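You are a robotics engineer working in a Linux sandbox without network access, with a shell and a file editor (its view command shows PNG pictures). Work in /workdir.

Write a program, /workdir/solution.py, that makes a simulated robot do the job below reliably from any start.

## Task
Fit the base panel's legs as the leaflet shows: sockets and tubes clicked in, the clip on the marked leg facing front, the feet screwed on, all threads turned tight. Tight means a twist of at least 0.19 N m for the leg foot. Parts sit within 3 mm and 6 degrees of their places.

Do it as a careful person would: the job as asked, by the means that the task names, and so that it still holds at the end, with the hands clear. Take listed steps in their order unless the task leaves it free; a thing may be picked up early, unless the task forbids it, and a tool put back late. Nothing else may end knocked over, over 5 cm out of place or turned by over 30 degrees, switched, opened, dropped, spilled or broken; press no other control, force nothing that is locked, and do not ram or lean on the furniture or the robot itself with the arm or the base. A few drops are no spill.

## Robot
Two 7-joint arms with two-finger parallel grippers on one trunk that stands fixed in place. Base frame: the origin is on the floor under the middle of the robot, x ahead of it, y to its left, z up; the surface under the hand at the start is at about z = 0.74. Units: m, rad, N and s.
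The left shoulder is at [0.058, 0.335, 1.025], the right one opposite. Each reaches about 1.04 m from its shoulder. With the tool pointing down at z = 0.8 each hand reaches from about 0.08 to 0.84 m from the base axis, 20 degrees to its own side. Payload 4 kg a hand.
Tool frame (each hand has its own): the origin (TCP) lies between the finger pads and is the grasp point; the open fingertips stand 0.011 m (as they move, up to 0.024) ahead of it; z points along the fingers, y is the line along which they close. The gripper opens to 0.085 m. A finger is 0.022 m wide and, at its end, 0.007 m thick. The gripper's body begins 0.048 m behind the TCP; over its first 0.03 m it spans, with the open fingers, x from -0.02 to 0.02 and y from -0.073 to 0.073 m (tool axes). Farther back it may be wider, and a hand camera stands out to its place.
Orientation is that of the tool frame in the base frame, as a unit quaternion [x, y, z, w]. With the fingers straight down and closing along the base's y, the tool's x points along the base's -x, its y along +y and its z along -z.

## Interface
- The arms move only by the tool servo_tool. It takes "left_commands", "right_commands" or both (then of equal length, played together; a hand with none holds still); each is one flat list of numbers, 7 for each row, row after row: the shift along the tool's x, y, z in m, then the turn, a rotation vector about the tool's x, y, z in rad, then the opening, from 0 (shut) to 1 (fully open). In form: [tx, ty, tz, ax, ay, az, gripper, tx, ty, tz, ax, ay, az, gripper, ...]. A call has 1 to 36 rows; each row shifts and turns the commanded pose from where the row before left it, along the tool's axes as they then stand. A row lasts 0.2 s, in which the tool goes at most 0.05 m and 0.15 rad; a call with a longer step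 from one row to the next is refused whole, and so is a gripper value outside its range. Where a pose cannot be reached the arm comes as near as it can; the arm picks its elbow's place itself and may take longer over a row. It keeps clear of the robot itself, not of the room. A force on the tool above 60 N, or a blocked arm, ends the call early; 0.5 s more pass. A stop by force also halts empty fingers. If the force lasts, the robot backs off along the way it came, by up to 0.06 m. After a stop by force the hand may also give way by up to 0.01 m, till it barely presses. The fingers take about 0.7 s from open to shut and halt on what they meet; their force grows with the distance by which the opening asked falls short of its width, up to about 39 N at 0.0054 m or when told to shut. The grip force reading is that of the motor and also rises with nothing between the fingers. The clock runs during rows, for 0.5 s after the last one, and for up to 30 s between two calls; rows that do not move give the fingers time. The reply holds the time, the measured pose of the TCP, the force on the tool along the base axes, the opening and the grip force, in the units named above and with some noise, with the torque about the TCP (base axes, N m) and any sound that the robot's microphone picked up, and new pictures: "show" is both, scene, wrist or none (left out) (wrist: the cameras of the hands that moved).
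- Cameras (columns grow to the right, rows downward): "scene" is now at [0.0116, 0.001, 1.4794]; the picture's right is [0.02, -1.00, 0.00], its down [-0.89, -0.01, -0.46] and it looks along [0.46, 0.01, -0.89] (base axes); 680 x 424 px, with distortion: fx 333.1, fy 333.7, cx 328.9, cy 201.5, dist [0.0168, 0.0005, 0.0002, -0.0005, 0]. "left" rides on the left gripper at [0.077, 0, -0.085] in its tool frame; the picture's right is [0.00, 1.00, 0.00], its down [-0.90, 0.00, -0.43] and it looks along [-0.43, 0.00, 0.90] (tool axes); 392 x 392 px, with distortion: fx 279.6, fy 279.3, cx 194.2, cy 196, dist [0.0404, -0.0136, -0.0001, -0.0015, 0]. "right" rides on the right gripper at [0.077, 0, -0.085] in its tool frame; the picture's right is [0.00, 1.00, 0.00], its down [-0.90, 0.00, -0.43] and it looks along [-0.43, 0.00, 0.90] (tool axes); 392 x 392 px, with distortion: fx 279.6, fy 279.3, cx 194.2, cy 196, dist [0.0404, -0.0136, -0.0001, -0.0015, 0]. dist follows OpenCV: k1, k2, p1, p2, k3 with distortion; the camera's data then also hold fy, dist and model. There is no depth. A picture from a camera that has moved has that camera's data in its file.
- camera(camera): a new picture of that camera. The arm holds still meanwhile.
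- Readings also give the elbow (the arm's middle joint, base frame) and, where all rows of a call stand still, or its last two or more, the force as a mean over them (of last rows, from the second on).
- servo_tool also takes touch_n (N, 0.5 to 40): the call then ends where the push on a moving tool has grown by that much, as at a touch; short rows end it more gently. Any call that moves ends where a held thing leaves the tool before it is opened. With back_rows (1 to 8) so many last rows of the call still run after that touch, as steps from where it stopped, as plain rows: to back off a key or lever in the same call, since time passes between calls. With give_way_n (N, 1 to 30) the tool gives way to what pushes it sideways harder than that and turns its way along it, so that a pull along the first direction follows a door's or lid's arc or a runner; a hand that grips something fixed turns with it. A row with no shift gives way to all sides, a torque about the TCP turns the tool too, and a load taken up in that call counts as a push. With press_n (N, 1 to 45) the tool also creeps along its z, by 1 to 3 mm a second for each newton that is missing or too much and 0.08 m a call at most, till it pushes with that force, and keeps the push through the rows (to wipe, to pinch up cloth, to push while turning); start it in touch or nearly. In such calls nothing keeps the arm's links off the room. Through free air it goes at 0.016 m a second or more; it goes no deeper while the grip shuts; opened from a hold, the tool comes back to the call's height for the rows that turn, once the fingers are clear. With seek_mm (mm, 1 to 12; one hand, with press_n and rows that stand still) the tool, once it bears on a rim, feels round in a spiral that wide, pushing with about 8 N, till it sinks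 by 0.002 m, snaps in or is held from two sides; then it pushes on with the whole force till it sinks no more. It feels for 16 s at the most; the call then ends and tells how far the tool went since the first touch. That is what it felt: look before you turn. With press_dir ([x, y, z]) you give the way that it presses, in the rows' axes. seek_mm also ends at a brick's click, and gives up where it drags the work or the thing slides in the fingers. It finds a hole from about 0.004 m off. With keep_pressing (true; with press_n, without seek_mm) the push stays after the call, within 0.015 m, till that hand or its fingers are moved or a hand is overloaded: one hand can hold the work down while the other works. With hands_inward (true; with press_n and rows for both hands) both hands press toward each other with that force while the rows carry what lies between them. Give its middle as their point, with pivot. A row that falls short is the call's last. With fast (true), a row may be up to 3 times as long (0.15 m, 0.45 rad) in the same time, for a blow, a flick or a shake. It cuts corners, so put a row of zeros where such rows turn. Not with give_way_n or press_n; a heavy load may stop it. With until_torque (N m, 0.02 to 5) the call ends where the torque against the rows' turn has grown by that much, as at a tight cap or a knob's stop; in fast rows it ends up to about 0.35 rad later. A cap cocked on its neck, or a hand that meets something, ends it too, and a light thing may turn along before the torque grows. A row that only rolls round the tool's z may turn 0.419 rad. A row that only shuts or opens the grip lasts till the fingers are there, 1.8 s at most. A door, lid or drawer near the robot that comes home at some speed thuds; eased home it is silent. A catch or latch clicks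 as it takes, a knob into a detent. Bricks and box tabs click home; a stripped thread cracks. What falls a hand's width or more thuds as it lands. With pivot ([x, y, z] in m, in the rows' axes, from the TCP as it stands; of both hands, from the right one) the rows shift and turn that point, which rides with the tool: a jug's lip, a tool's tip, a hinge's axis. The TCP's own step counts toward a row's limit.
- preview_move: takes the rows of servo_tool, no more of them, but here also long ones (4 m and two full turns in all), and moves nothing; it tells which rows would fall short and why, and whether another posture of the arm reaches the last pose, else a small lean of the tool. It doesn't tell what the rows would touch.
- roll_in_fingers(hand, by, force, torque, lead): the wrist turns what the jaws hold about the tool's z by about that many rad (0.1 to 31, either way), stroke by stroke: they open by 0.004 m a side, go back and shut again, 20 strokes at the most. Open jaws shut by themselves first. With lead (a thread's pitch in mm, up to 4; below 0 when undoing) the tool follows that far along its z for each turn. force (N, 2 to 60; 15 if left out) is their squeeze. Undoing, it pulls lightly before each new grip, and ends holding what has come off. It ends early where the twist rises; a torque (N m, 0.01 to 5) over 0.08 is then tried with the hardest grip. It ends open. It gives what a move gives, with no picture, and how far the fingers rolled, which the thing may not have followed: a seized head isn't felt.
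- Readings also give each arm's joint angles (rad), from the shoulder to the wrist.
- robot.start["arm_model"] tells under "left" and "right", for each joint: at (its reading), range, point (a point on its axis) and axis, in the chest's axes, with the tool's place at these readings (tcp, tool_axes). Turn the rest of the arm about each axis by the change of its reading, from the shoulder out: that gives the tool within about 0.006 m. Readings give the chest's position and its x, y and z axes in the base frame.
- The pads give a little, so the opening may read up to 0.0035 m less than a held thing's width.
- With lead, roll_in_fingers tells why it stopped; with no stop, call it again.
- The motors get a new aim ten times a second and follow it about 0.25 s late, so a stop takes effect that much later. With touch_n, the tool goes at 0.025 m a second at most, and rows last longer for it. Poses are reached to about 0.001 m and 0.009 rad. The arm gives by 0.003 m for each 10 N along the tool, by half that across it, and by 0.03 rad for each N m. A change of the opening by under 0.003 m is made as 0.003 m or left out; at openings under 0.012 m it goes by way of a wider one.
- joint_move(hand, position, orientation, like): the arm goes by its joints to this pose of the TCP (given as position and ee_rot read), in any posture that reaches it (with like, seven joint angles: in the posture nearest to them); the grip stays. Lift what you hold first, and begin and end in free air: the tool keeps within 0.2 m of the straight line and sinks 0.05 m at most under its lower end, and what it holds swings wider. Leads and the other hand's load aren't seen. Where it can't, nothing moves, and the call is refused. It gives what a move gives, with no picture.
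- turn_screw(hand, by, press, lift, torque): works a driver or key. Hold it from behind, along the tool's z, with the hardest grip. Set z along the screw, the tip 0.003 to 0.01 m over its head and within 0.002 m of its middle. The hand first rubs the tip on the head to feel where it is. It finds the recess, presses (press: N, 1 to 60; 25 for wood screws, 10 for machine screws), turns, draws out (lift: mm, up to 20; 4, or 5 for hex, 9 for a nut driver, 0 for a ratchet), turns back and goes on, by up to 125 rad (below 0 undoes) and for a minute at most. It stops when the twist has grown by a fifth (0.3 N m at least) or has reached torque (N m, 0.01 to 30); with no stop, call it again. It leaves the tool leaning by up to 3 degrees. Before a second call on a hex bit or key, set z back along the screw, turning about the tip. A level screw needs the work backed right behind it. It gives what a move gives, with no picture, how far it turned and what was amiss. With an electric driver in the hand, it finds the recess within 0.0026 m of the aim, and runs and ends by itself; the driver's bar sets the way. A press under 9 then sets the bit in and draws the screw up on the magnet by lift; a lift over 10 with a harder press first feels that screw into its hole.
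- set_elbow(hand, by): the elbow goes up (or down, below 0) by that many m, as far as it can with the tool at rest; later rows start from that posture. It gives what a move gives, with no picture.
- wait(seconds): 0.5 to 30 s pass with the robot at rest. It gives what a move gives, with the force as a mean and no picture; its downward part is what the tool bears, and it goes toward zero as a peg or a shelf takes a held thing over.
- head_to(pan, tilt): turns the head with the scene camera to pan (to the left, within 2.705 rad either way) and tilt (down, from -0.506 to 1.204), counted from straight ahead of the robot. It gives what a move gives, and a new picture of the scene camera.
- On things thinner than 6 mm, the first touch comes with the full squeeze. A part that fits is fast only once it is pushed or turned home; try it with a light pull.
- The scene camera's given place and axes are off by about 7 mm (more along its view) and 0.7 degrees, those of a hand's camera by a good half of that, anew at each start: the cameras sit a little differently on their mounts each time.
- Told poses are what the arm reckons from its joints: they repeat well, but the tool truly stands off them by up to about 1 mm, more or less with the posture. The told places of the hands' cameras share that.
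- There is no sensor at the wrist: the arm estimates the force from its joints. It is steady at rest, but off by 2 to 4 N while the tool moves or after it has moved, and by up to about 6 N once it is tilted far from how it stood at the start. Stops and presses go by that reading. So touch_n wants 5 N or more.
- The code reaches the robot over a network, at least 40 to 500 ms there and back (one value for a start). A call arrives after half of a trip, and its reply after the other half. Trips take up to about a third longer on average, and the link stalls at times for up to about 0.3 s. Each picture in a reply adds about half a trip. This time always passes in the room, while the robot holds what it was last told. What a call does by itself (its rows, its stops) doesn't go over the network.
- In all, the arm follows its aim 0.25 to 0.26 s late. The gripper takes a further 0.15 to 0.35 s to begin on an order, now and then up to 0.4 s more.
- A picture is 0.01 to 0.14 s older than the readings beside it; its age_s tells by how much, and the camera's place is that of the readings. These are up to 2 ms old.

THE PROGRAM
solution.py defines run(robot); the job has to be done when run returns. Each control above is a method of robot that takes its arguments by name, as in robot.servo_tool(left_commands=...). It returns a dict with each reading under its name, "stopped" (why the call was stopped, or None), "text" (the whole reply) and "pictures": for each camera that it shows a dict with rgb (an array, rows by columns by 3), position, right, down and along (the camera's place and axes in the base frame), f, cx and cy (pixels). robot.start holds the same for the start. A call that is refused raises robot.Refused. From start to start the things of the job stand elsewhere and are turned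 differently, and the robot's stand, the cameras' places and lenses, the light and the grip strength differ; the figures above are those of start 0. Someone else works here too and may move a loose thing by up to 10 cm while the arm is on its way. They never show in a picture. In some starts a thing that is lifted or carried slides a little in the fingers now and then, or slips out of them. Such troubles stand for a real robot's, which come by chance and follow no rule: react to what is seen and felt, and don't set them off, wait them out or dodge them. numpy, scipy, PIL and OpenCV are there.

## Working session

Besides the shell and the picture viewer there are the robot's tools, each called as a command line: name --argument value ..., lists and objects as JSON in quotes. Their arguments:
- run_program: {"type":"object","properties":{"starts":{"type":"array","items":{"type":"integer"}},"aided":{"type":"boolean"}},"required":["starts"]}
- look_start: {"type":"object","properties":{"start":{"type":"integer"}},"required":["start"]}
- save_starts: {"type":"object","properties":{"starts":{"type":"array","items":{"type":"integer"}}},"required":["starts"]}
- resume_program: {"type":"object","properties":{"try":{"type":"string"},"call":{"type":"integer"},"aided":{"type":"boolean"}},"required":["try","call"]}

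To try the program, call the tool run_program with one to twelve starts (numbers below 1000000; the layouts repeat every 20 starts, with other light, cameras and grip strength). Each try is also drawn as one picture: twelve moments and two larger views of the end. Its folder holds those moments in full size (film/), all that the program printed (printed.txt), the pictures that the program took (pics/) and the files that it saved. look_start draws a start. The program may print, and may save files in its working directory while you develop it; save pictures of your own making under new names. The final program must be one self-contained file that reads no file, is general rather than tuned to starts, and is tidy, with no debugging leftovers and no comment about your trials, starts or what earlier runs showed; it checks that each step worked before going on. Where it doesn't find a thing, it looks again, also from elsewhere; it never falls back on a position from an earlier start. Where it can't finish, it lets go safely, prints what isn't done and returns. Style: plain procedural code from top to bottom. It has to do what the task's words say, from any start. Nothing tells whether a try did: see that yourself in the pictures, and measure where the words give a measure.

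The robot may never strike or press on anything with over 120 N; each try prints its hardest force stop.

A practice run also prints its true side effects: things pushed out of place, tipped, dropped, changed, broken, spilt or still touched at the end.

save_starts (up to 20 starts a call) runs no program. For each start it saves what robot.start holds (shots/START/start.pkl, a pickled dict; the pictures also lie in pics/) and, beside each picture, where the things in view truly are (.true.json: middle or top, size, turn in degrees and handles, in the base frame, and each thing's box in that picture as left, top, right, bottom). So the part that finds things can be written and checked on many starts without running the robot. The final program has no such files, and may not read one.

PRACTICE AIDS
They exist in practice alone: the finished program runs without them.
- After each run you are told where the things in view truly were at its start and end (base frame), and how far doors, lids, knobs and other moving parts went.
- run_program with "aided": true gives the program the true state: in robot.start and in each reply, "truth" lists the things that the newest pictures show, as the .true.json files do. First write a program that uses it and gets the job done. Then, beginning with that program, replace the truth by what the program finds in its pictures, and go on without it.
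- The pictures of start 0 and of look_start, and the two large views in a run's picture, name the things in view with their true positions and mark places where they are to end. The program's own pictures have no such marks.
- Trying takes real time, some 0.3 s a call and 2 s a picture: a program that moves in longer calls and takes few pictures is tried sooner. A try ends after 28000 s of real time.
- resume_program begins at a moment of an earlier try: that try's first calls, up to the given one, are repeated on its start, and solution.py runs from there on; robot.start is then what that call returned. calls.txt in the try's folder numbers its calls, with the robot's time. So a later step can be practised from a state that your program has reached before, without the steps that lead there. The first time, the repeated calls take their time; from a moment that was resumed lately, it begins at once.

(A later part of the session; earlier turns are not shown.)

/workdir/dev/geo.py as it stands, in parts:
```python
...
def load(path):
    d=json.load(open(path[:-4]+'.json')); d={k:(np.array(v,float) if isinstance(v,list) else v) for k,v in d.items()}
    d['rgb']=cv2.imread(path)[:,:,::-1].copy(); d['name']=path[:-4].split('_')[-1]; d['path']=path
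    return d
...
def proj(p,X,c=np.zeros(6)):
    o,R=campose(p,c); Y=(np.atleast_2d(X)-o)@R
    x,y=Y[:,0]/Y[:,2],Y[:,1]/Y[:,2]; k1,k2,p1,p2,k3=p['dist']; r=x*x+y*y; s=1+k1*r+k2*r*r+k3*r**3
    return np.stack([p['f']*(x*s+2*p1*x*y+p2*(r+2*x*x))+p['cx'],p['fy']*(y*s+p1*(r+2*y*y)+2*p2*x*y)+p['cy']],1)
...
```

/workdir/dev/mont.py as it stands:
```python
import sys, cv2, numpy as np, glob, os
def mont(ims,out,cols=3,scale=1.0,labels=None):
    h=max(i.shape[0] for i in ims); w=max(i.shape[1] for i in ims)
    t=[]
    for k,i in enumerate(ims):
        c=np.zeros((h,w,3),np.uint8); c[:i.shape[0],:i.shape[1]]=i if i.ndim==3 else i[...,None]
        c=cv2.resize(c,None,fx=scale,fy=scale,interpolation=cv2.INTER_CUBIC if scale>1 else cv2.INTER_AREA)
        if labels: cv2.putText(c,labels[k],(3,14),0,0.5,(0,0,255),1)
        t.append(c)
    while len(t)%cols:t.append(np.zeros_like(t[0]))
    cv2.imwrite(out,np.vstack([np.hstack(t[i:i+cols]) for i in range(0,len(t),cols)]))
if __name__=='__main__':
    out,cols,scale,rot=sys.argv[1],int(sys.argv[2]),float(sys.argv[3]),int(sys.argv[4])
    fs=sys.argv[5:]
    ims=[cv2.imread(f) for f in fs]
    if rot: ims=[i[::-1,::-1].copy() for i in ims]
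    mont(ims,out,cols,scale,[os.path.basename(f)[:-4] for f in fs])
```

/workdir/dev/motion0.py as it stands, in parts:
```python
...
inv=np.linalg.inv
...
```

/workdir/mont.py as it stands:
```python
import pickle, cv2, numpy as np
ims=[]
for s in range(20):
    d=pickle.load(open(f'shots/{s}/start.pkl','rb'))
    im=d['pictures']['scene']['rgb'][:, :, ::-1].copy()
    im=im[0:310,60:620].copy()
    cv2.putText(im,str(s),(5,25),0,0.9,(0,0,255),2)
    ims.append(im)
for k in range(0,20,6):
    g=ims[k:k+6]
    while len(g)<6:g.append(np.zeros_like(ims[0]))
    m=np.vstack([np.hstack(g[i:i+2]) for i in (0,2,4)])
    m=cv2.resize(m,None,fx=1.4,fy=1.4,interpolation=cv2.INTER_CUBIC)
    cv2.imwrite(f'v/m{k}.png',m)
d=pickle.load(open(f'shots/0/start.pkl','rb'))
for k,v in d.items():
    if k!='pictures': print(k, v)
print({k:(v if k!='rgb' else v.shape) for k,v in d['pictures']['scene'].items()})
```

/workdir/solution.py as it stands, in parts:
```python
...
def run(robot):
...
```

View /workdir/v/po.png

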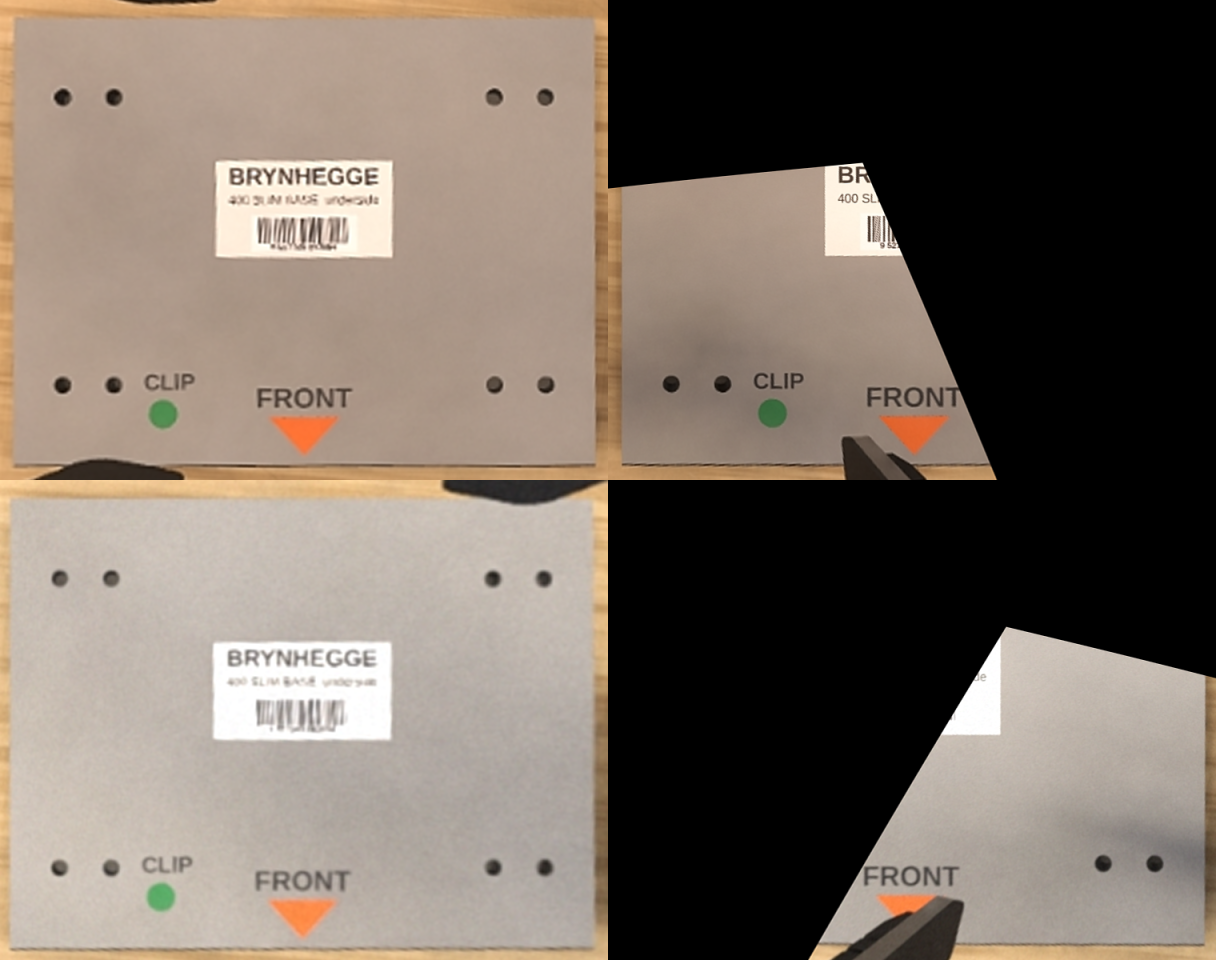

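```bash
cd /workdir; cat > dev/col.py <<'E'
import sys; sys.path.insert(0,'dev')
from geo import *
import pickle
out={}
def samp(p,X):
    uv=np.round(proj(p,X)).astype(int); H,W=p['rgb'].shape[:2]
    ok=(uv[:,0]>=0)&(uv[:,0]<W)&(uv[:,1]>=0)&(uv[:,1]<(H if W>400 else 235))&(((X-p['position'])@np.array(p['along']))>0.05)
    return p['b'][uv[ok,1],uv[ok,0]]
for s in range(10):
    L=pickle.load(open(f'runs/010_start{s}/log.pkl','rb'))
    T=L[0]['truth']
    for e in L:
        p=dict(e['pic']); p['dist']=np.array(p['dist']); p['position']=np.array(p['position'])
        p['b']=cv2.GaussianBlur(p['rgb'].astype(np.float32),(0,0),0.8)
        g=np.mgrid[0.25:0.75:0.01,-0.5:0.5:0.01].reshape(2,-1).T
        c=samp(p,np.c_[g,np.full(len(g),0.74)])
        if len(c)<30: continue
        warm=(c[:,0]-c[:,2])
        tab=np.median(c[warm>0.6*np.percentile(warm,95)],0)
        out.setdefault('tab',[]).append(tab[None]); out.setdefault('tabratio',[]).append(tab[None]/tab[0])
        out.setdefault('tableall',[]).append(c[warm>0.5*np.percentile(warm,95)]/tab)
        for t in T:
            R=Rot.from_euler('z',t['yaw'],degrees=True).as_matrix(); C=np.array(t['centre']); n=t['name'].split()[-1]
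            if n=='panel': X=np.array([[x,y,0.009] for x in(-.09,.09,-.16,.16) for y in (-.05,0,.06)])
            elif n=='foot' and t['tilt']==0: X=np.array([[x,y,0.024] for x in(-.008,.008) for y in (-.008,.008)])
            elif n=='tube': X=np.zeros((1,3)); n+=str(t['tilt'])
            elif n=='socket': X=np.array([[x,y,-0.004] for x in(-.015,.015) for y in (-.015,.015)])
            elif n=='board' and t['centre'][2]>0.75: X=np.array([[0,0,0.012]])
            else: continue
            v=samp(p,C+X@R.T)
            if len(v): out.setdefault(n,[]).append(v/tab)
for k,v in out.items():
    v=np.concatenate(v); q=[1,5,50,95,99]
    print(k.ljust(9),len(v),'R',np.percentile(v[:,0],q).round(2),'G/R',np.percentile(v[:,1]/v[:,0],q).round(2),'B/R',np.percentile(v[:,2]/v[:,0],q).round(2))
E
python3 dev/col.py
```

```text
tab       182 R [109.62 123.26 159.15 206.07 230.06] G/R [0.76 0.77 0.83 0.88 0.89] B/R [0.51 0.52 0.59 0.65 0.71]
tabratio  182 R [1. 1. 1. 1. 1.] G/R [0.76 0.77 0.83 0.88 0.89] B/R [0.51 0.52 0.59 0.65 0.71]
tableall  110912 R [0.56 0.7  1.   1.15 1.22] G/R [0.93 0.96 1.   1.03 1.05] B/R [0.85 0.92 1.   1.07 1.13]
panel     572 R [0.66 0.75 0.85 1.04 1.32] G/R [1.   1.12 1.15 1.19 1.21] B/R [1.01 1.43 1.51 1.6  1.63]
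socket    644 R [0.03 0.06 0.25 0.95 1.04] G/R [0.92 0.98 1.12 1.22 1.35] B/R [0.92 1.   1.44 1.76 2.08]
tube0     95 R [0.17 0.2  0.26 0.97 1.1 ] G/R [0.95 0.97 1.04 1.17 1.21] B/R [0.89 0.94 1.2  1.56 1.64]
foot      388 R [0.26 0.27 0.38 0.86 1.01] G/R [0.97 1.04 1.17 1.22 1.24] B/R [1.   1.13 1.6  1.74 1.81]
tube90    94 R [0.2  0.26 0.34 1.   1.05] G/R [0.99 1.01 1.15 1.21 1.25] B/R [0.99 1.04 1.58 1.71 1.75]
board     9 R [0.76 0.78 0.89 1.02 1.06] G/R [0.96 0.96 0.99 1.17 1.18] B/R [0.96 0.97 1.01 1.55 1.56]/workdir/dev/col.py:6: RuntimeWarning: invalid value encountered in cast
  uv=np.round(proj(p,X)).astype(int); H,W=p['rgb'].shape[:2]
```

```bash
cd /workdir; cat > src/a_base.py <<'E'
"""Fits the legs of a base panel: sockets, tubes, clip and feet, in the leaflet's order.

Every part has its own frame, with the origin at the end that goes in first and z along its axis,
pointing up once the part is fitted. Poses are 4 x 4 matrices in the base frame, lengths are in m.
"""
import itertools

import cv2
import numpy as np
from numpy.linalg import inv, norm
from scipy.ndimage import gaussian_filter1d, map_coordinates
from scipy.spatial.transform import Rotation

SIDE = {"left": 1, "right": -1}
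UP = np.array([0.0, 0.0, 1.0])
DOWN = np.diag([-1.0, 1.0, -1.0])

# All that the program knows of the robot and the table; run() fills it.
state = {}


# ---------------------------------------------------------------- geometry

def unit(vector):
    vector = np.asarray(vector, float)
    return vector / np.maximum(norm(vector, axis=-1, keepdims=True), 1e-12)


def turn(vector):
    return Rotation.from_rotvec(vector).as_matrix()


def rotvec(matrix):
    return Rotation.from_matrix(matrix).as_rotvec()


def frame(rot=np.eye(3), pos=(0, 0, 0)):
    rot, pos = np.asarray(rot, float), np.asarray(pos, float)
    pose = np.zeros(np.broadcast_shapes(rot.shape[:-2], pos.shape[:-1]) + (4, 4))
    pose[..., :3, :3], pose[..., :3, 3], pose[..., 3, 3] = rot, pos, 1
    return pose


def shift(x=0.0, y=0.0, z=0.0):
    return frame(pos=(x, y, z))


def spin(angle):
    return frame(turn(np.multiply.outer(angle, UP)))


def pitch(angle):
    return frame(turn(np.multiply.outer(angle, [0.0, 1.0, 0.0])))


def apply(pose, points):
    return np.asarray(points) @ np.swapaxes(pose[..., :3, :3], -1, -2) + pose[..., None, :3, 3]


def nudge(pose, step, centre):
    """The pose shifted by step[:3] and turned about the centre by step[3:]."""
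    rot = cv2.Rodrigues(np.array(step[3:], float))[0]
    return frame(rot, centre + step[:3] - rot @ centre) @ pose


def heading(pose):
    return np.arctan2(pose[1, 0], pose[0, 0])


def tilt(pose):
    return np.arccos(np.clip(pose[2, 2], -1, 1))


def wrap(angle, period=2 * np.pi):
    return (angle + period / 2) % period - period / 2


def disc(radius, z, x=0.0, y=0.0):
    angle = np.linspace(0, 2 * np.pi, 48, endpoint=False)
    return np.c_[x + radius * np.cos(angle), y + radius * np.sin(angle), np.full(48, z)]


def drum(radius, z0, z1):
    return np.vstack([disc(radius, z0), disc(radius, z1)])


def block(xs, ys, zs):
    return np.array(list(itertools.product(xs, ys, zs)), float)


E
cat > dev/tone.py <<'E'
import sys; sys.path.insert(0,'dev')
from geo import *
from mont import mont
import pickle
ims=[]
for s,idx in ((3,(0,)),(4,(0,)),(7,(0,)),(8,(0,))):
    L=pickle.load(open(f'runs/010_start{s}/log.pkl','rb'))
    for i in idx: ims.append(L[i]['pic']['rgb'][90:330,110:600])
w=[]
for s,idx in ((4,(11,2,19)),(7,(2,9,10)),(3,(1,2,9))):
    L=pickle.load(open(f'runs/010_start{s}/log.pkl','rb'))
    for i in idx: w.append(L[i]['pic']['rgb'])
def tone(rgb):
    b=cv2.GaussianBlur(rgb.astype(np.float32),(0,0),0.7); c=b.reshape(-1,3)
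    warm=c[:,0]+c[:,1]-2*c[:,2]; tab=np.median(c[warm>0.6*np.percentile(warm,95)],0)
    b=b/tab*[1,0.862,0.658]
    T=b[...,0]+1.5*np.maximum(b[...,0]-b[...,2],0)
    d=np.clip((0.72-T)/0.2,0,1)
    n=(b[...,2]+.03)/(b[...,0]+.03)
    pale=np.clip((n-0.72)/0.2,0,1)*(1-d)*np.clip(b[...,2],0,1)
    return (np.dstack([pale,pale*0+0.15,d])*255).astype(np.uint8)
mont([tone(i) for i in ims],'v/t1.png',2,1.5)
mont([tone(i) for i in w],'v/t2.png',5,0.75)
a,b=cv2.imread('v/t1.png'),cv2.imread('v/t2.png'); cv2.imwrite('v/t1.png',np.vstack([a,b[:,:a.shape[1]]]))
E
python3 dev/tone.py
```

```text
(no output)
```

View /workdir/v/t1.png

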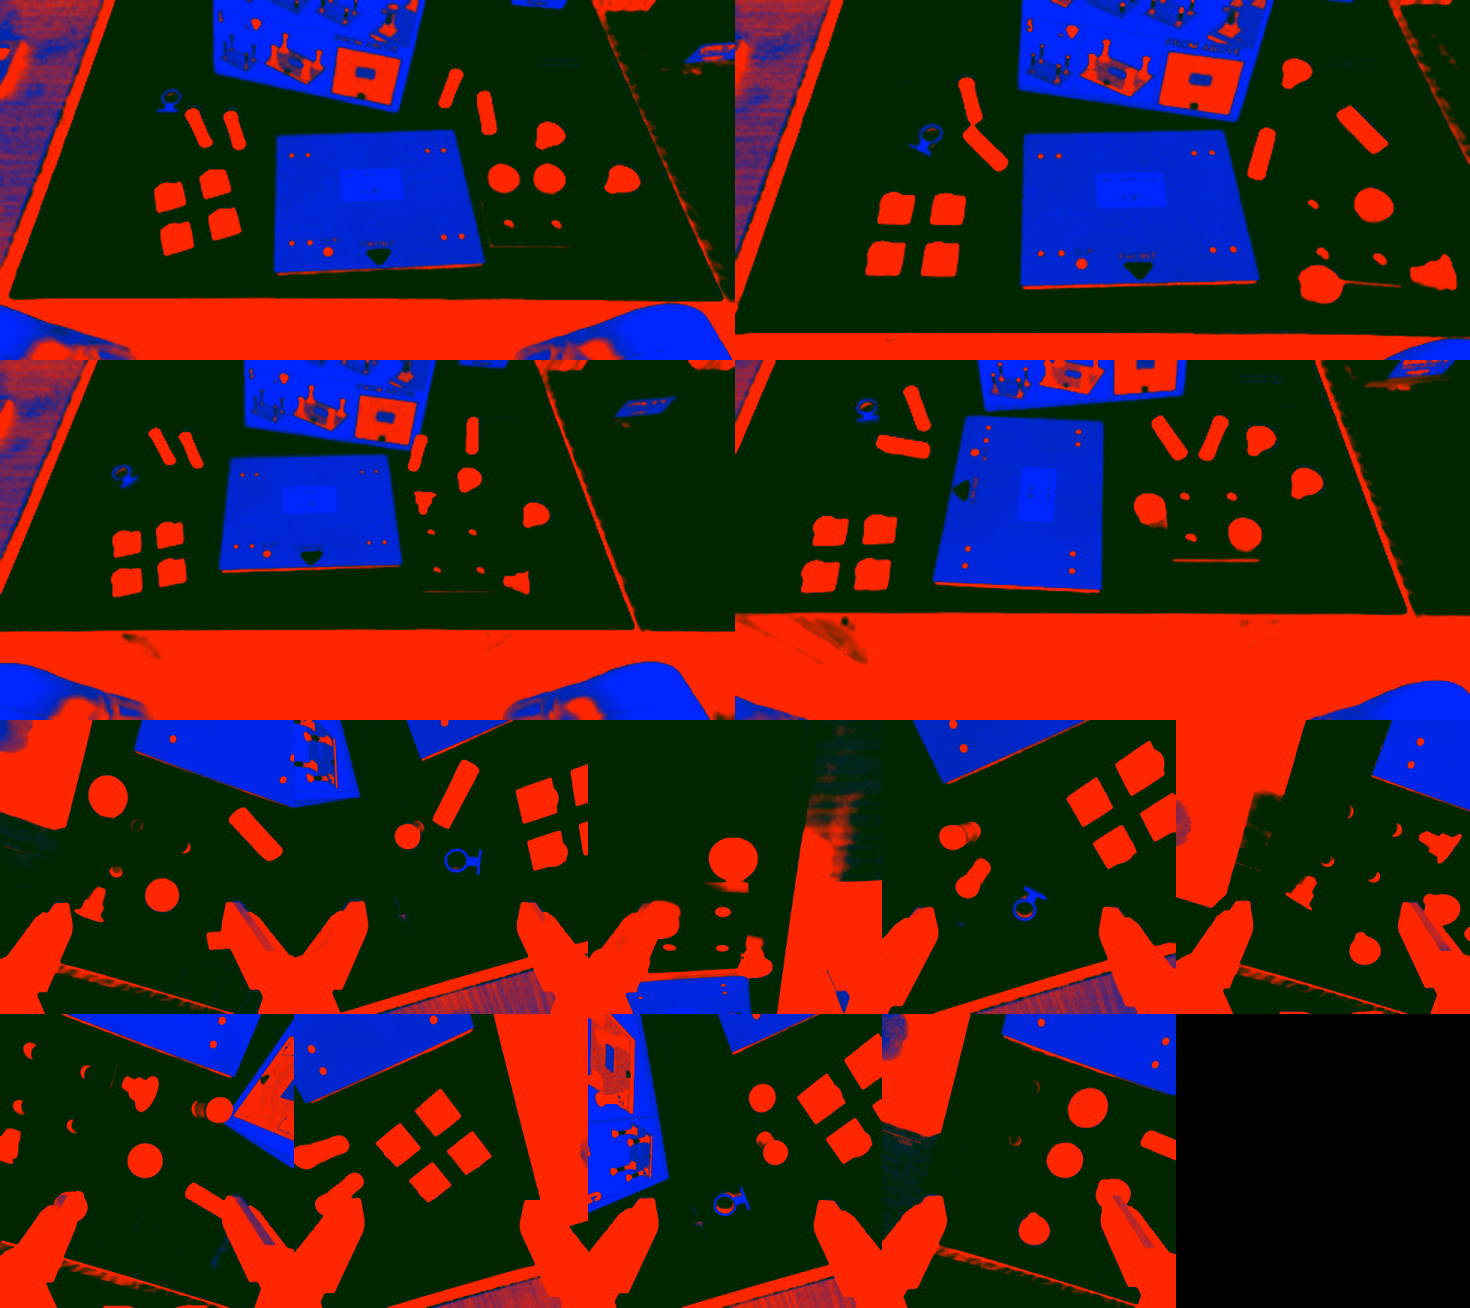

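```bash
cd /workdir; cat > src/b_shapes.py <<'E'
# ---------------------------------------------------------------- the things

PANEL_HALF = np.array([0.182, 0.14])
PANEL_THICKNESS = 0.018
LEGS = [np.array([x, y, 0.0]) for y in (0.09, -0.09) for x in (-0.135, 0.135)]
PEG_X = 0.016
ARROW = np.array([[-0.022, -0.11, 0], [0.022, -0.11, 0], [0, -0.134, 0]])
LABEL = block((-0.055, 0.055), (-0.01, 0.05), (0,))
PANEL_TOP = block((-PANEL_HALF[0], PANEL_HALF[0]), (-PANEL_HALF[1], PANEL_HALF[1]), (0,))

RIB = np.vstack([block((-0.035, 0.035), (-0.001, 0.001), (0.005,)), block((-0.021, 0.021), (-0.001, 0.001), (0.02,))])
PEGS = [drum(0.0047, -0.01, 0) + (x, 0, 0) for x in (-PEG_X, PEG_X)]

# Each part as convex solids.
SOLIDS = {
    "socket": [block((-0.028, 0.028), (-0.028, 0.028), (0, 0.005)), drum(0.021, 0.005, 0.028),
               apply(spin(np.pi / 4), RIB), apply(spin(-np.pi / 4), RIB)],
    "tube": [drum(0.0162, 0, 0.1)],
    "clip": [drum(0.0203, 0, 0.018), block((-0.007, 0.007), (-0.037, -0.019), (0, 0.018)),
             block((-0.022, 0.022), (-0.0405, -0.037), (0, 0.022))],
    "foot": [drum(0.0105, 0, 0.022), drum(0.017, 0.022, 0.043), drum(0.029, 0.043, 0.048)],
}
CLIP_BORE = 0.017


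def faces_of(kind, pose=np.eye(4)):
    """What outlines a part in a picture: pairs of a picture layer and the solids that stand out in it."""
    if kind != "clip":
        return [("black", SOLIDS[kind])]
    pick = np.max if pose[2, 2] > 0 else np.min
    tops = [solid[solid[:, 2] == pick(solid[:, 2])] for solid in SOLIDS["clip"]]
    return [("white", tops), ("not white", [disc(CLIP_BORE, tops[0][0, 2])])]


def panel_faces():
    holes = [disc(0.005, 0, leg[0] + x, leg[1]) for leg in LEGS for x in (-PEG_X, PEG_X)]
    return [("white", [PANEL_TOP]), ("white", [LABEL]), ("not white", [ARROW]), ("black", holes)]


def fingertip(width):
    """How far the fingertips stand ahead of the grasp point at this opening."""
    return np.interp(width, (0, 0.033, 0.042, 0.058, 0.072, 0.085), (0.024, 0.023, 0.022, 0.019, 0.0155, 0.011))


def finger_solids(width):
    y, z = width / 2, fingertip(width)
    pad = block((-0.011, 0.011), (y, y + 0.0075), (z - 0.0375, z))
    link = np.vstack([block((-0.008, 0.008), (y + 0.004, y + 0.009), (z - 0.006,)),
                      block((-0.0135, 0.0135), (y, y + 0.015), (z - 0.035,)),
                      block((-0.02, 0.02), (y - 0.004, y + 0.016), (z - 0.05,))])
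    knuckle = np.vstack([block((-0.02, 0.02), (y, y + 0.016), (z - 0.04,)),
                         block((-0.02, 0.02), (0.012, y + 0.025), (-0.06,))])
    return [solid * (1, side, 1) for solid in (pad, link, knuckle) for side in (1, -1)]


E
cat > src/c_vision.py <<'E'
# ---------------------------------------------------------------- pictures

WOOD = np.array([1.0, 0.862, 0.658], np.float32)


def ramp(value, zero, one):
    return np.clip((value - zero) / (one - zero), 0, 1)


def make_view(name, picture, tool=None, width=None):
    """A picture made ready for measuring: undistorted, balanced in colour and with the fingers masked."""
    lens = np.array([[picture["f"], 0, picture["cx"]], [0, picture.get("fy", picture["f"]), picture["cy"]], [0, 0, 1]])
    height, columns = picture["rgb"].shape[:2]
    maps = cv2.initUndistortRectifyMap(lens, np.array(picture.get("dist", [0.0] * 5), float), None, lens,
                                       (columns, height), cv2.CV_32FC1)
    rgb = cv2.remap(picture["rgb"].astype(np.float32), *maps, cv2.INTER_CUBIC, borderMode=cv2.BORDER_REPLICATE)
    rgb = cv2.GaussianBlur(rgb, (0, 0), 0.6)
    axes = Rotation.from_matrix(np.transpose([picture["right"], picture["down"], picture["along"]])).as_matrix()
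    view = dict(name=name, lens=lens, told=frame(axes, picture["position"]), tool=tool, size=(height, columns))
    view["hidden"] = (maps[0] < 2) | (maps[0] > columns - 3) | (maps[1] < 2) | (maps[1] > height - 3)
    if tool is not None:
        view["hidden"] |= silhouette(view, finger_solids(width), tool, 3 if name in state["mounts"] else 12)

    pixels = rgb[~view["hidden"]][::7]
    if name not in state["casts"]:
        warmth = pixels @ (1, 1, -2)
        wood = np.median(pixels[warmth > 0.6 * np.percentile(warmth, 95)], axis=0)
        state["casts"][name] = wood / wood[0] / WOOD
    pixels = pixels / state["casts"][name]
    lit = pixels[pixels[:, 0] > 0.55 * np.percentile(pixels[:, 0], 90)]
    gain = np.median(np.where(lit[:, 2] > 0.85 * lit[:, 0], lit[:, 0] / 0.85, lit[:, 0]))
    red, green, blue = cv2.split(rgb / (state["casts"][name] * gain).astype(np.float32))
    dark = ramp(red + 1.5 * np.maximum(red - blue, 0), 0.72, 0.52)
    view.update({"red": red, "green": green, "blue": blue, "dark": dark,
                 "pale": ramp((blue + 0.03) / (red + 0.03), 0.74, 0.9) * (1 - dark),
                 "black": -(red + green) / 2, "white": blue, "not white": -blue})
    return view


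def camera_pose(view):
    return view["told"] @ state["mounts"].get(view["name"], np.eye(4))


def pinhole(view, points):
    return points[..., :2] / np.maximum(points[..., 2:], 0.01) * view["lens"].diagonal()[:2] + view["lens"][:2, 2]


def project(view, points):
    return pinhole(view, apply(inv(camera_pose(view)), points))


def unproject(view, pixels, height):
    """Where the rays through these pixels meet a level plane."""
    flat = (np.asarray(pixels, float) - view["lens"][:2, 2]) / view["lens"].diagonal()[:2]
    pose = camera_pose(view)
    rays = np.concatenate([flat, np.ones_like(flat[..., :1])], axis=-1) @ pose[:3, :3].T
    return pose[:3, 3] + rays * (height - pose[2, 3]) / np.minimum(rays[..., 2:], -1e-3)


def sample(layer, pixels, outside=0.0, order=1):
    layer = layer.view(np.uint8) if layer.dtype == bool else layer
    return map_coordinates(layer, [pixels[..., 1], pixels[..., 0]], order=order, cval=outside)


def is_hidden(view, pixels):
    return sample(view["hidden"], pixels, outside=1, order=0) > 0


def fill_hulls(size, clouds):
    mask = np.zeros(size, np.uint8)
    for cloud in clouds:
        cv2.fillConvexPoly(mask, cv2.convexHull(np.round(np.clip(cloud, -5000, 5000) * 8).astype(np.int32)), 1, shift=3)
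    return mask


def widen(mask, margin):
    kernel = cv2.getStructuringElement(cv2.MORPH_ELLIPSE, (2 * margin + 1, 2 * margin + 1))
    return cv2.dilate(mask.astype(np.uint8), kernel) > 0


def silhouette(view, solids, pose, margin=0):
    relative = inv(camera_pose(view)) @ pose
    clouds = [apply(relative, solid) for solid in solids]
    return widen(fill_hulls(view["size"], [pinhole(view, c) for c in clouds if c[:, 2].max() > 0.03]), margin)


def masked(view, mask):
    return dict(view, hidden=view["hidden"] | mask)


def blobs(mask):
    """Middle and pixel count of each patch of a mask."""
    _, _, stats, middles = cv2.connectedComponentsWithStats(mask.astype(np.uint8))
    return list(zip(middles[1:], stats[1:, cv2.CC_STAT_AREA]))


# ---------------------------------------------------------------- fitting outlines to edges

def outline(view, solids, relative):
    """Points on the visible outline of the solids (their own frame), with outward normals in the picture."""
    points, normals, clouds = [], [], []
    for solid in solids:
        local = apply(relative, solid)
        cloud = pinhole(view, local)
        clouds.append(cloud)
        if local[:, 2].min() < 0.02:
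            continue
        hull = cv2.convexHull(cloud.astype(np.float32), returnPoints=False).ravel()
        after = np.roll(hull, -1)
        sides = cloud[after] - cloud[hull]
        lengths = norm(sides, axis=1)
        ends = np.cumsum(lengths)
        steps = np.arange(0.5, int(np.clip(ends[-1] / 2.5, 12, 160))) * ends[-1] / int(np.clip(ends[-1] / 2.5, 12, 160))
        side = np.searchsorted(ends, steps)
        share = 1 - (ends[side] - steps) / lengths[side]
        points.append(solid[hull[side]] + share[:, None] * (solid[after[side]] - solid[hull[side]]))
        normals.append(unit(sides[side]) @ ((0, -1), (1, 0)))
    if not points:
        return np.zeros((0, 3)), np.zeros((0, 2))
    points, normals = np.vstack(points), np.vstack(normals)
    pixels = pinhole(view, apply(relative, points))
    keep = ~(is_hidden(view, pixels + 2 * normals) | is_hidden(view, pixels - normals))
    if len(solids) > 1:
        keep &= sample(fill_hulls(view["size"], clouds), pixels + 2 * normals, order=0) == 0
    return points[keep], normals[keep]


def find_edges(view, layer, pixels, normals, reach):
    """For each outline point, how far along its normal the layer falls off, and how clear that edge is."""
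    offsets = np.arange(-reach - 2, reach + 2.01, 0.5)
    probes = pixels[:, None] + offsets[:, None] * normals[:, None]
    image = view["dark"] * 0.5 + view["black"] * 0.3 if layer == "black" and reach > 3 else view[layer]
    slope = -2 * gaussian_filter1d(sample(image, probes), 1.2, axis=1, order=1, mode="nearest")
    peaks = (slope[:, 1:-1] >= slope[:, :-2]) & (slope[:, 1:-1] >= slope[:, 2:]) & ~is_hidden(view, probes[:, 1:-1])
    merit = peaks * np.minimum(slope[:, 1:-1], 0.2) * np.exp(-(offsets[1:-1] / (reach + 0.5)) ** 2)
    best, rows = merit.argmax(axis=1) + 1, np.arange(len(pixels))
    before, at, after = slope[rows, best - 1], slope[rows, best], slope[rows, best + 1]
    fine = np.clip(0.5 * (after - before) / np.maximum(2 * at - before - after, 1e-6), -1, 1)
    return offsets[best] + 0.5 * fine, ramp(at, 0.015, 0.06) * (np.abs(offsets[best]) <= reach)


def fit_outlines(views, faces, place, spread, reaches):
    """Finds the steps that lay the faces' outlines on the edges in the views.

    place(steps, view) gives the faces' pose in that camera, spread how far each step is expected to go,
    reaches how many pixels from the outline edges are sought in each round. Returns the steps, the share
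    of the visible outline that lies on edges, and the number of such points.
    """
    spread = np.asarray(spread, float)
    steps, share, count = np.zeros(len(spread)), 0.0, 0
    for reach in reaches:
        slopes, gaps, weights = [], [], []
        for view in views:
            relative = place(steps, view)
            varied = np.array([place(steps + 1e-3 * spread * axis, view) for axis in np.eye(len(spread))])
            for layer, solids in faces:
                points, normals = outline(view, solids, relative)
                if len(points):
                    pixels = pinhole(view, apply(relative, points))
                    gap, clear = find_edges(view, layer, pixels, normals, reach)
                    slopes.append(((pinhole(view, apply(varied, points)) - pixels) * normals).sum(axis=-1).T * 1e3)
                    gaps.append(gap)
                    weights.append(clear)
        if not gaps:
            return steps, 0.0, 0
        slope, gap, clear = np.vstack(slopes), np.concatenate(gaps), np.concatenate(weights)
        change = np.zeros(len(spread))
        for tolerance in np.array([1.0, 0.5, 0.25, 0.25]) * reach:
            weight = clear / (1 + ((gap - slope @ change) / tolerance) ** 2) ** 2 / (0.4 * reach) ** 2
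            change = np.linalg.solve((slope.T * weight) @ slope + np.eye(len(spread)),
                                     (slope.T * weight) @ gap - steps / np.maximum(spread, 1e-12))
        steps = steps + change * spread
        close = (clear > 0.3) & (np.abs(gap - slope @ change) < 1.0)
        share, count = close.mean(), int(close.sum())
    return steps, share, count


def fit_pose(views, faces, pose, spread, reaches=(10, 6, 3, 2, 1.5), axes=np.eye(3), centre=(0, 0, 0)):
    """Fits a pose by shifts along and turns about the given axes, which pass through a point of the thing."""
    pivot = apply(pose, [centre])[0]

    def moved(steps):
        return nudge(pose, np.r_[axes @ steps[:3], axes @ steps[3:]], pivot)

    steps, share, count = fit_outlines(views, faces, lambda s, view: inv(camera_pose(view)) @ moved(s), spread, reaches)
    return moved(steps), share, count


E
cat > src/d_panel.py <<'E'
# ---------------------------------------------------------------- the panel

def guess_panel(view):
    """A rough pose of the panel's top: the orange arrow with grey board behind it and wood round that."""
    height = state["table"] + PANEL_THICKNESS
    orange = (view["red"] > 1.55 * view["green"]) & (view["red"] > 2.2 * view["blue"]) & (view["red"] > 0.7)
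    rim = np.array([p for p in block(np.linspace(-1, 1, 9), np.linspace(-1, 1, 7), (0,)) if np.abs(p).max() == 1])
    inner, outer = (rim * np.r_[PANEL_HALF + margin, 0] for margin in (-0.012, 0.02))
    best = (0.5, None)
    for middle, area in blobs(orange & ~view["hidden"]):
        if area > 10:
            poses = shift(*unproject(view, middle, height)) @ spin(np.radians(np.arange(360))) @ shift(*-ARROW.mean(0))
            score = (sample(view["pale"], project(view, apply(poses, inner))).mean(axis=1)
                     - 0.5 * sample(view["pale"], project(view, apply(poses, outer))).mean(axis=1))
            if score.max() > best[0]:
                best = (score.max(), poses[score.argmax()])
    return best[1]


def calibrate(views):
    """Fits the panel and the mounts of the cameras together. Returns the share of the outlines that fit."""
    names = sorted({view["name"] for view in views})
    panel, mounts = state["panel"], {name: state["mounts"].get(name, np.eye(4)) for name in names}

    def mount(steps, name):
        at = 6 + 6 * names.index(name)
        return mounts[name] @ nudge(np.eye(4), steps[at:at + 6], np.zeros(3))

    def place(steps, view):
        return inv(view["told"] @ mount(steps, view["name"])) @ nudge(panel, steps[:6], panel[:3, 3])

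    spread = [0.02, 0.02, 0.01, 0, 0, 0.05] + ([0.005] * 3 + [0.008] * 3) * len(names)
    steps, share, _ = fit_outlines(views, panel_faces(), place, spread, (24, 16, 10, 6, 3, 2, 1.5))
    state["mounts"].update({name: mount(steps, name) for name in names})
    state["panel"] = nudge(panel, steps[:6], panel[:3, 3])
    state["table"] = state["panel"][2, 3] - PANEL_THICKNESS
    return share


def marked_leg(views):
    """The leg beside the green dot, or None."""
    for view in views:
        green = (view["green"] > 1.3 * view["red"]) & (view["green"] > 1.2 * view["blue"]) & (view["green"] > 0.4)
        for middle, area in sorted(blobs(green & ~view["hidden"]), key=lambda blob: -blob[1]):
            dot = apply(inv(state["panel"]), [unproject(view, middle, state["panel"][2, 3])])[0]
            if area > 8 and (np.abs(dot[:2]) < PANEL_HALF).all():
                return int(np.argmin(norm(np.array(LEGS) - dot, axis=1)))
    return None


E
cat > dev/env.py <<'E'
import sys,glob,pickle,time,os
sys.path.insert(0,'/workdir/dev')
from mont import mont
exec(''.join(open(f).read() for f in sorted(glob.glob('/workdir/src/[a-y]_*.py'))),globals())
np.set_printoptions(precision=4, suppress=True, linewidth=170)
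def tool_of(r,h): return frame(Rotation.from_quat(r[h+'_ee_rot']).as_matrix(), r[h+'_position'])
def reset(): state.clear(); state.update(mounts={},casts={},table=0.74)
def load010(s):
    L=pickle.load(open(f'/workdir/runs/010_start{s}/log.pkl','rb')); reset(); V=[]
    for e in L:
        c=e['cam']; v=make_view(c,e['pic'],*(() if c=='scene' else (tool_of(e['reading'],c),e['reading'][c+'_grip_width'])))
        v['tag']=e['tag']; v['truth']=e['truth']; V.append(v)
    return V
def show(view,items=(),scale=2,crop=None,hidden=True):
    im=np.clip(np.dstack([view['blue'],view['green'],view['red']])*190,0,255).astype(np.uint8)
    if hidden: im[view['hidden']&~(cv2.erode(view['hidden'].astype(np.uint8),np.ones((3,3)))>0)]=(255,0,0)
    im=cv2.resize(im,None,fx=scale,fy=scale,interpolation=cv2.INTER_CUBIC)
    for faces,pose in items:
        rel=inv(camera_pose(view))@pose
        for layer,solids in faces:
            p,n=outline(view,solids,rel)
            if not len(p): continue
            uv=pinhole(view,apply(rel,p)); g,c=find_edges(view,layer,uv,n,2)
            for q,gg,cc in zip(uv,g,c): cv2.circle(im,tuple(int(k) for k in np.round(((q+.5)*scale-.5)*8)),6,(0,255,0) if cc>.3 and abs(gg)<0.6 else (0,0,255),-1,cv2.LINE_AA,3)
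    if crop is not None:
        c,h=crop; im=cv2.getRectSubPix(im,(int(2*h*scale),)*2,tuple(float(k) for k in np.clip(c,0,np.array(view['size'][::-1])-1)*scale))
    return im
def calib(V):
    g=guess_panel(V[0]); state['panel']=fit_pose(V[:1],panel_faces(),g,[.02,.02,0,0,0,.1])[0]
    return calibrate([v for v in V if v['tag'] in('scene','cal')])
E
cat > dev/t_cal.py <<'E'
from env import *
ims=[]
for s in range(10):
    V=load010(s); t=time.time(); sh=calib(V); P=[t for t in V[0]['truth'] if 'panel' in t['name']][0]
    p=state['panel']
    res=[]
    for v in V:
        if v['tag']=='cal':
            q,a,n=fit_pose([v],panel_faces(),p,[.003,.003,.003,0,0,.01],(3,2,1.5)); res.append(np.abs(q[:3,3]-p[:3,3]))
    print(s,round(sh,2),'err',((p[:3,3]-P['centre']-UP*0.009)*1e3).round(1),round(wrap(np.degrees(heading(p))-P['yaw'],360),2),marked_leg(V),round(time.time()-t,1),'per view max',(np.max(res,0)*1e3).round(1),[(state['mounts'][k][:3,3]*1e3).round(1) for k in('left','right','scene')])
    if s==4: ims=[show(v,[(panel_faces(),p)],1.3) for v in V if v['tag']=='cal']
mont(ims,'/workdir/v/a.png',4)
E
python3 dev/t_cal.py
```

```text
0 0.95 err [-0.8 -1.3  1.8] -0.04 2 0.3 per view max [0.3 0.6 0.9] [array([-0.7,  4.9, -6.6]), array([0.3, 0.7, 1.3]), array([ -0.7,   2.8, -13.2])]
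1 0.97 err [-0.1 -0.8  0.8] -0.01 2 0.3 per view max [0.1 0.2 0.3] [array([-2.5,  0.7,  3. ]), array([1. , 0.2, 0.5]), array([ 4.2,  4.3, -3.1])]
2 0.97 err [-0.  -0.3  0.3] -0.11 2 0.3 per view max [0.2 0.4 0.4] [array([-0.9, -1.5,  5.4]), array([ 4. , -0.8, 10.2]), array([ 5.8,  3.7, -8.2])]
3 0.95 err [0.7 0.3 1.9] -0.51 2 0.3 per view max [0.7 0.2 1.4] [array([-1.7,  3.6,  3.1]), array([0.3, 2.6, 2.2]), array([ 1.3, -1. ,  9.7])]
4 0.97 err [-0.6 -0.2  0.5] -0.49 2 0.3 per view max [0.5 0.1 0.5] [array([-2.3,  2.1, -0.4]), array([-3.2,  2.4, -0.4]), array([ 2.6, -5.5,  6. ])]
5 0.94 err [ 0.9 -0.5 -0.9] -0.66 2 0.3 per view max [0.8 0.9 0.7] [array([ 1.2, -0.3,  6.7]), array([-2.7, -1.6, -7.3]), array([ 2.2, -1.9,  6.3])]
6 0.97 err [ 0.1 -0.9 -0.1] -0.62 2 0.3 per view max [0.1 0.3 0.5] [array([-1.9, -2.8,  1.1]), array([ 0.8, -4.6, -0.2]), array([-3.2, -0.9, -4.4])]
7 0.96 err [-0.3 -0.1  0.5] -0.04 2 0.3 per view max [0.2 0.2 0.5] [array([5.5, 1.9, 8. ]), array([-3.1,  0.6, -3.2]), array([-1. , -6.4, -3.9])]
8 0.96 err [-0.7 -0.6  0.3] -0.06 2 0.3 per view max [0.7 0.8 0.5] [array([-2. , -0.8, 11. ]), array([ 4. ,  1.6, -2. ]), array([ 4.7, -5.2, -0.5])]
9 0.97 err [0.6 0.5 1.4] 0.58 2 0.3 per view max [0.1 0.1 0.5] [array([-0.9,  4.8, -6.5]), array([-0.7, -0.6,  0.6]), array([ 0.8,  0.5, -0.1])]
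```

View /workdir/v/a.png

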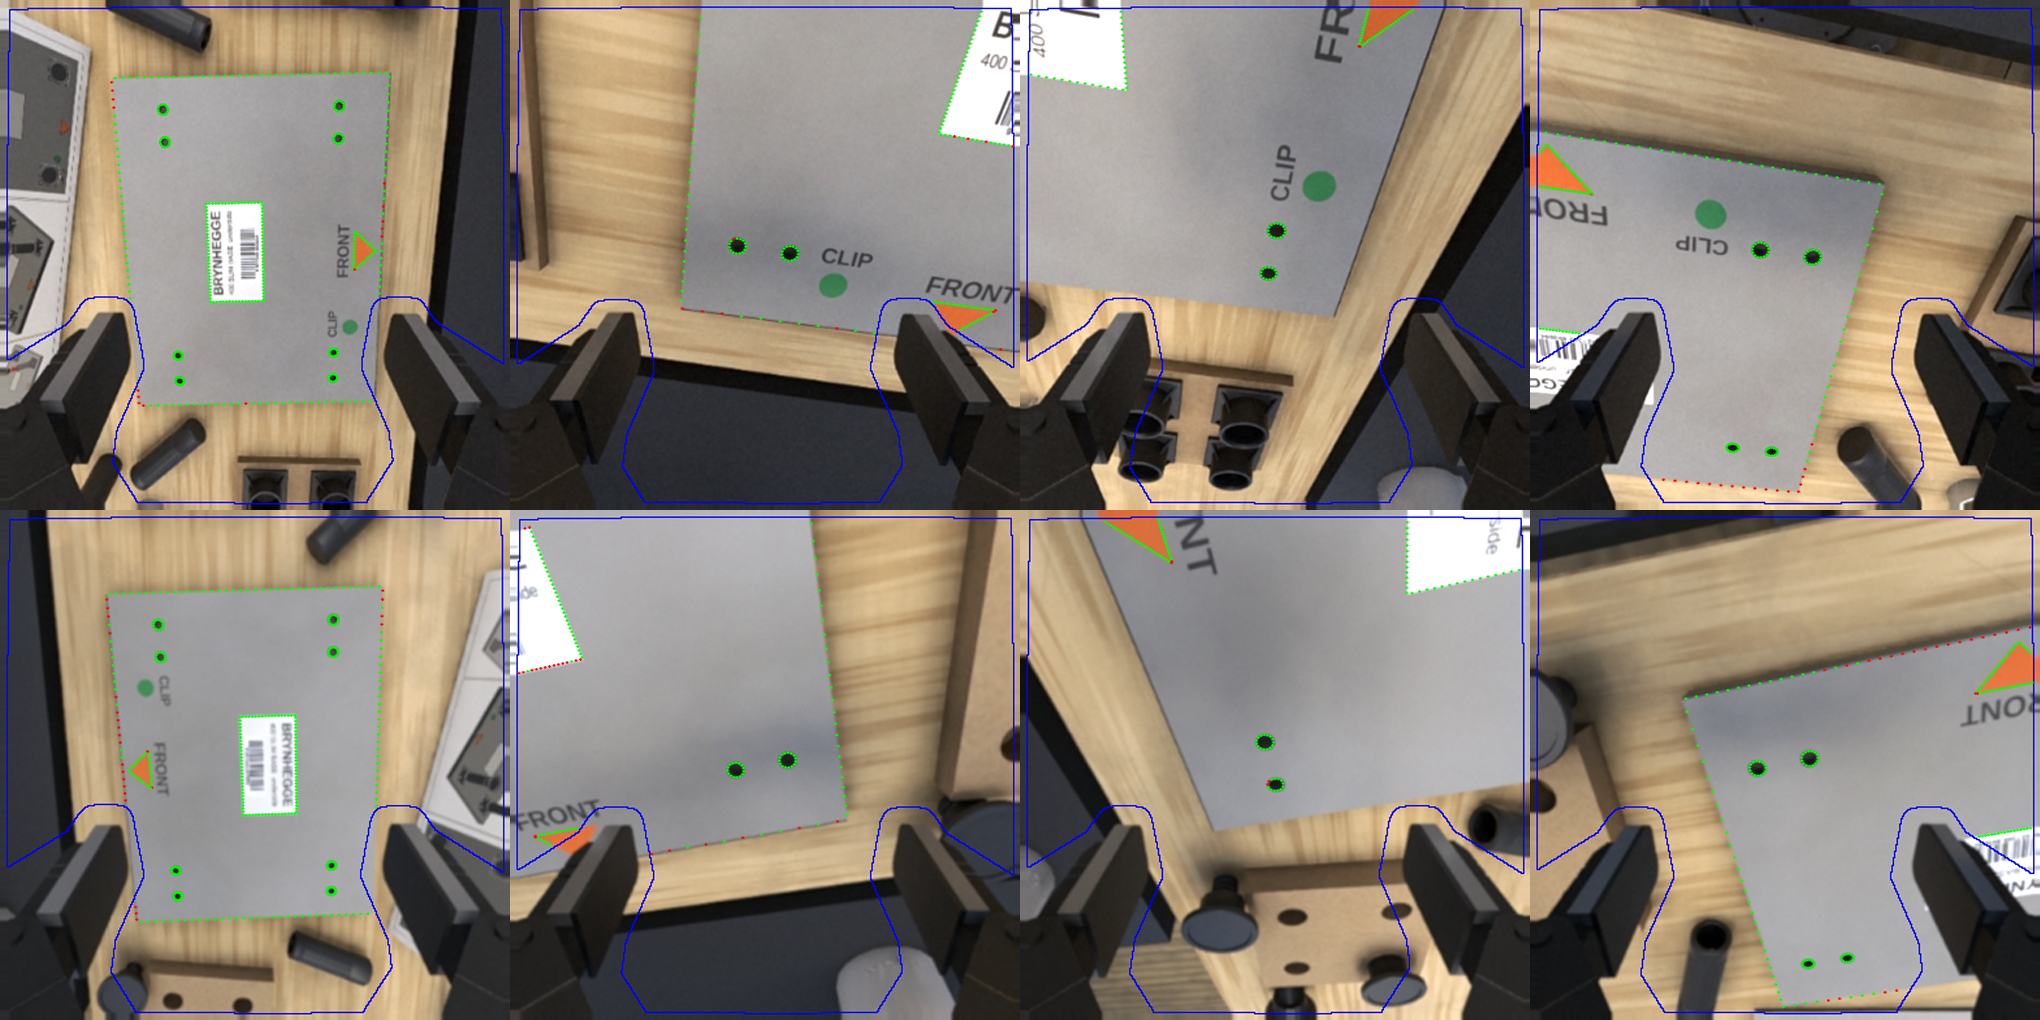

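```bash
cd /workdir; python3 - <<'E'
import re
s=open('src/c_vision.py').read()
old=s[s.index('    for solid in solids:\n        local = apply(relative, solid)'):s.index('    if not points:')]
new='''    for solid in solids:
        solid = solid[apply(relative, solid)[:, 2] > 0.03]
        if len(solid) < 3:
            continue
        cloud = pinhole(view, apply(relative, solid))
        clouds.append(cloud)
        hull = cv2.convexHull(cloud.astype(np.float32), returnPoints=False).ravel()
        after = np.roll(hull, -1)
        sides = cloud[after] - cloud[hull]
        lengths = norm(sides, axis=1)
        ends = np.cumsum(lengths)
        spacing = min(max(2.5, ends[-1] / 250), ends[-1] / 12)
        marks = np.arange(spacing / 2, ends[-1], spacing)
        side = np.searchsorted(ends, marks)
        share = 1 - (ends[side] - marks) / lengths[side]
        points.append(solid[hull[side]] + share[:, None] * (solid[after[side]] - solid[hull[side]]))
        normals.append(unit(sides[side]) @ ((0, -1), (1, 0)))
'''
s=s.replace(old,new); open('src/c_vision.py','w').write(s)
s=open('src/b_shapes.py').read()
s=s.replace("PANEL_TOP = block((-PANEL_HALF[0], PANEL_HALF[0]), (-PANEL_HALF[1], PANEL_HALF[1]), (0,))","PANEL_RIM = np.array([p for p in block(np.linspace(-1, 1, 9), np.linspace(-1, 1, 7), (0,)) if np.abs(p).max() == 1])")
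s=s.replace('("white", [PANEL_TOP])','("white", [PANEL_RIM * np.r_[PANEL_HALF, 0]])')
open('src/b_shapes.py','w').write(s)
s=open('src/d_panel.py').read()
s=s.replace("    rim = np.array([p for p in block(np.linspace(-1, 1, 9), np.linspace(-1, 1, 7), (0,)) if np.abs(p).max() == 1])\n","").replace("(rim * np","(PANEL_RIM * np")
open('src/d_panel.py','w').write(s)
E
cat > dev/t_fing.py <<'E'
from env import *
ims=[]
def pads(w,tip=0.011,t=0.0075,hx=0.011,dy=0):
    p=block((-hx,hx),(w/2+dy,w/2+dy+t),(tip-0.0375,tip)); return [p,p*(1,-1,1)]
for s in (1,2,6,7):
    V=load010(s); calib(V)
    v=[v for v in V if v['tag']=='cal' and v['name']=='left'][0] if s in(1,6) else [v for v in V if v['tag']=='survey' and v['name']=='right'][1]
    v=dict(v,hidden=v['hidden']&False)
    for c in ((70,290),(322,290)): ims.append(show(v,[([('black',pads(0.0851))],v['tool'])],3.3,(np.array(c),70),False))
mont(ims,'/workdir/v/a.png',4)
E
python3 dev/t_fing.py
```

```text
(no output)
```

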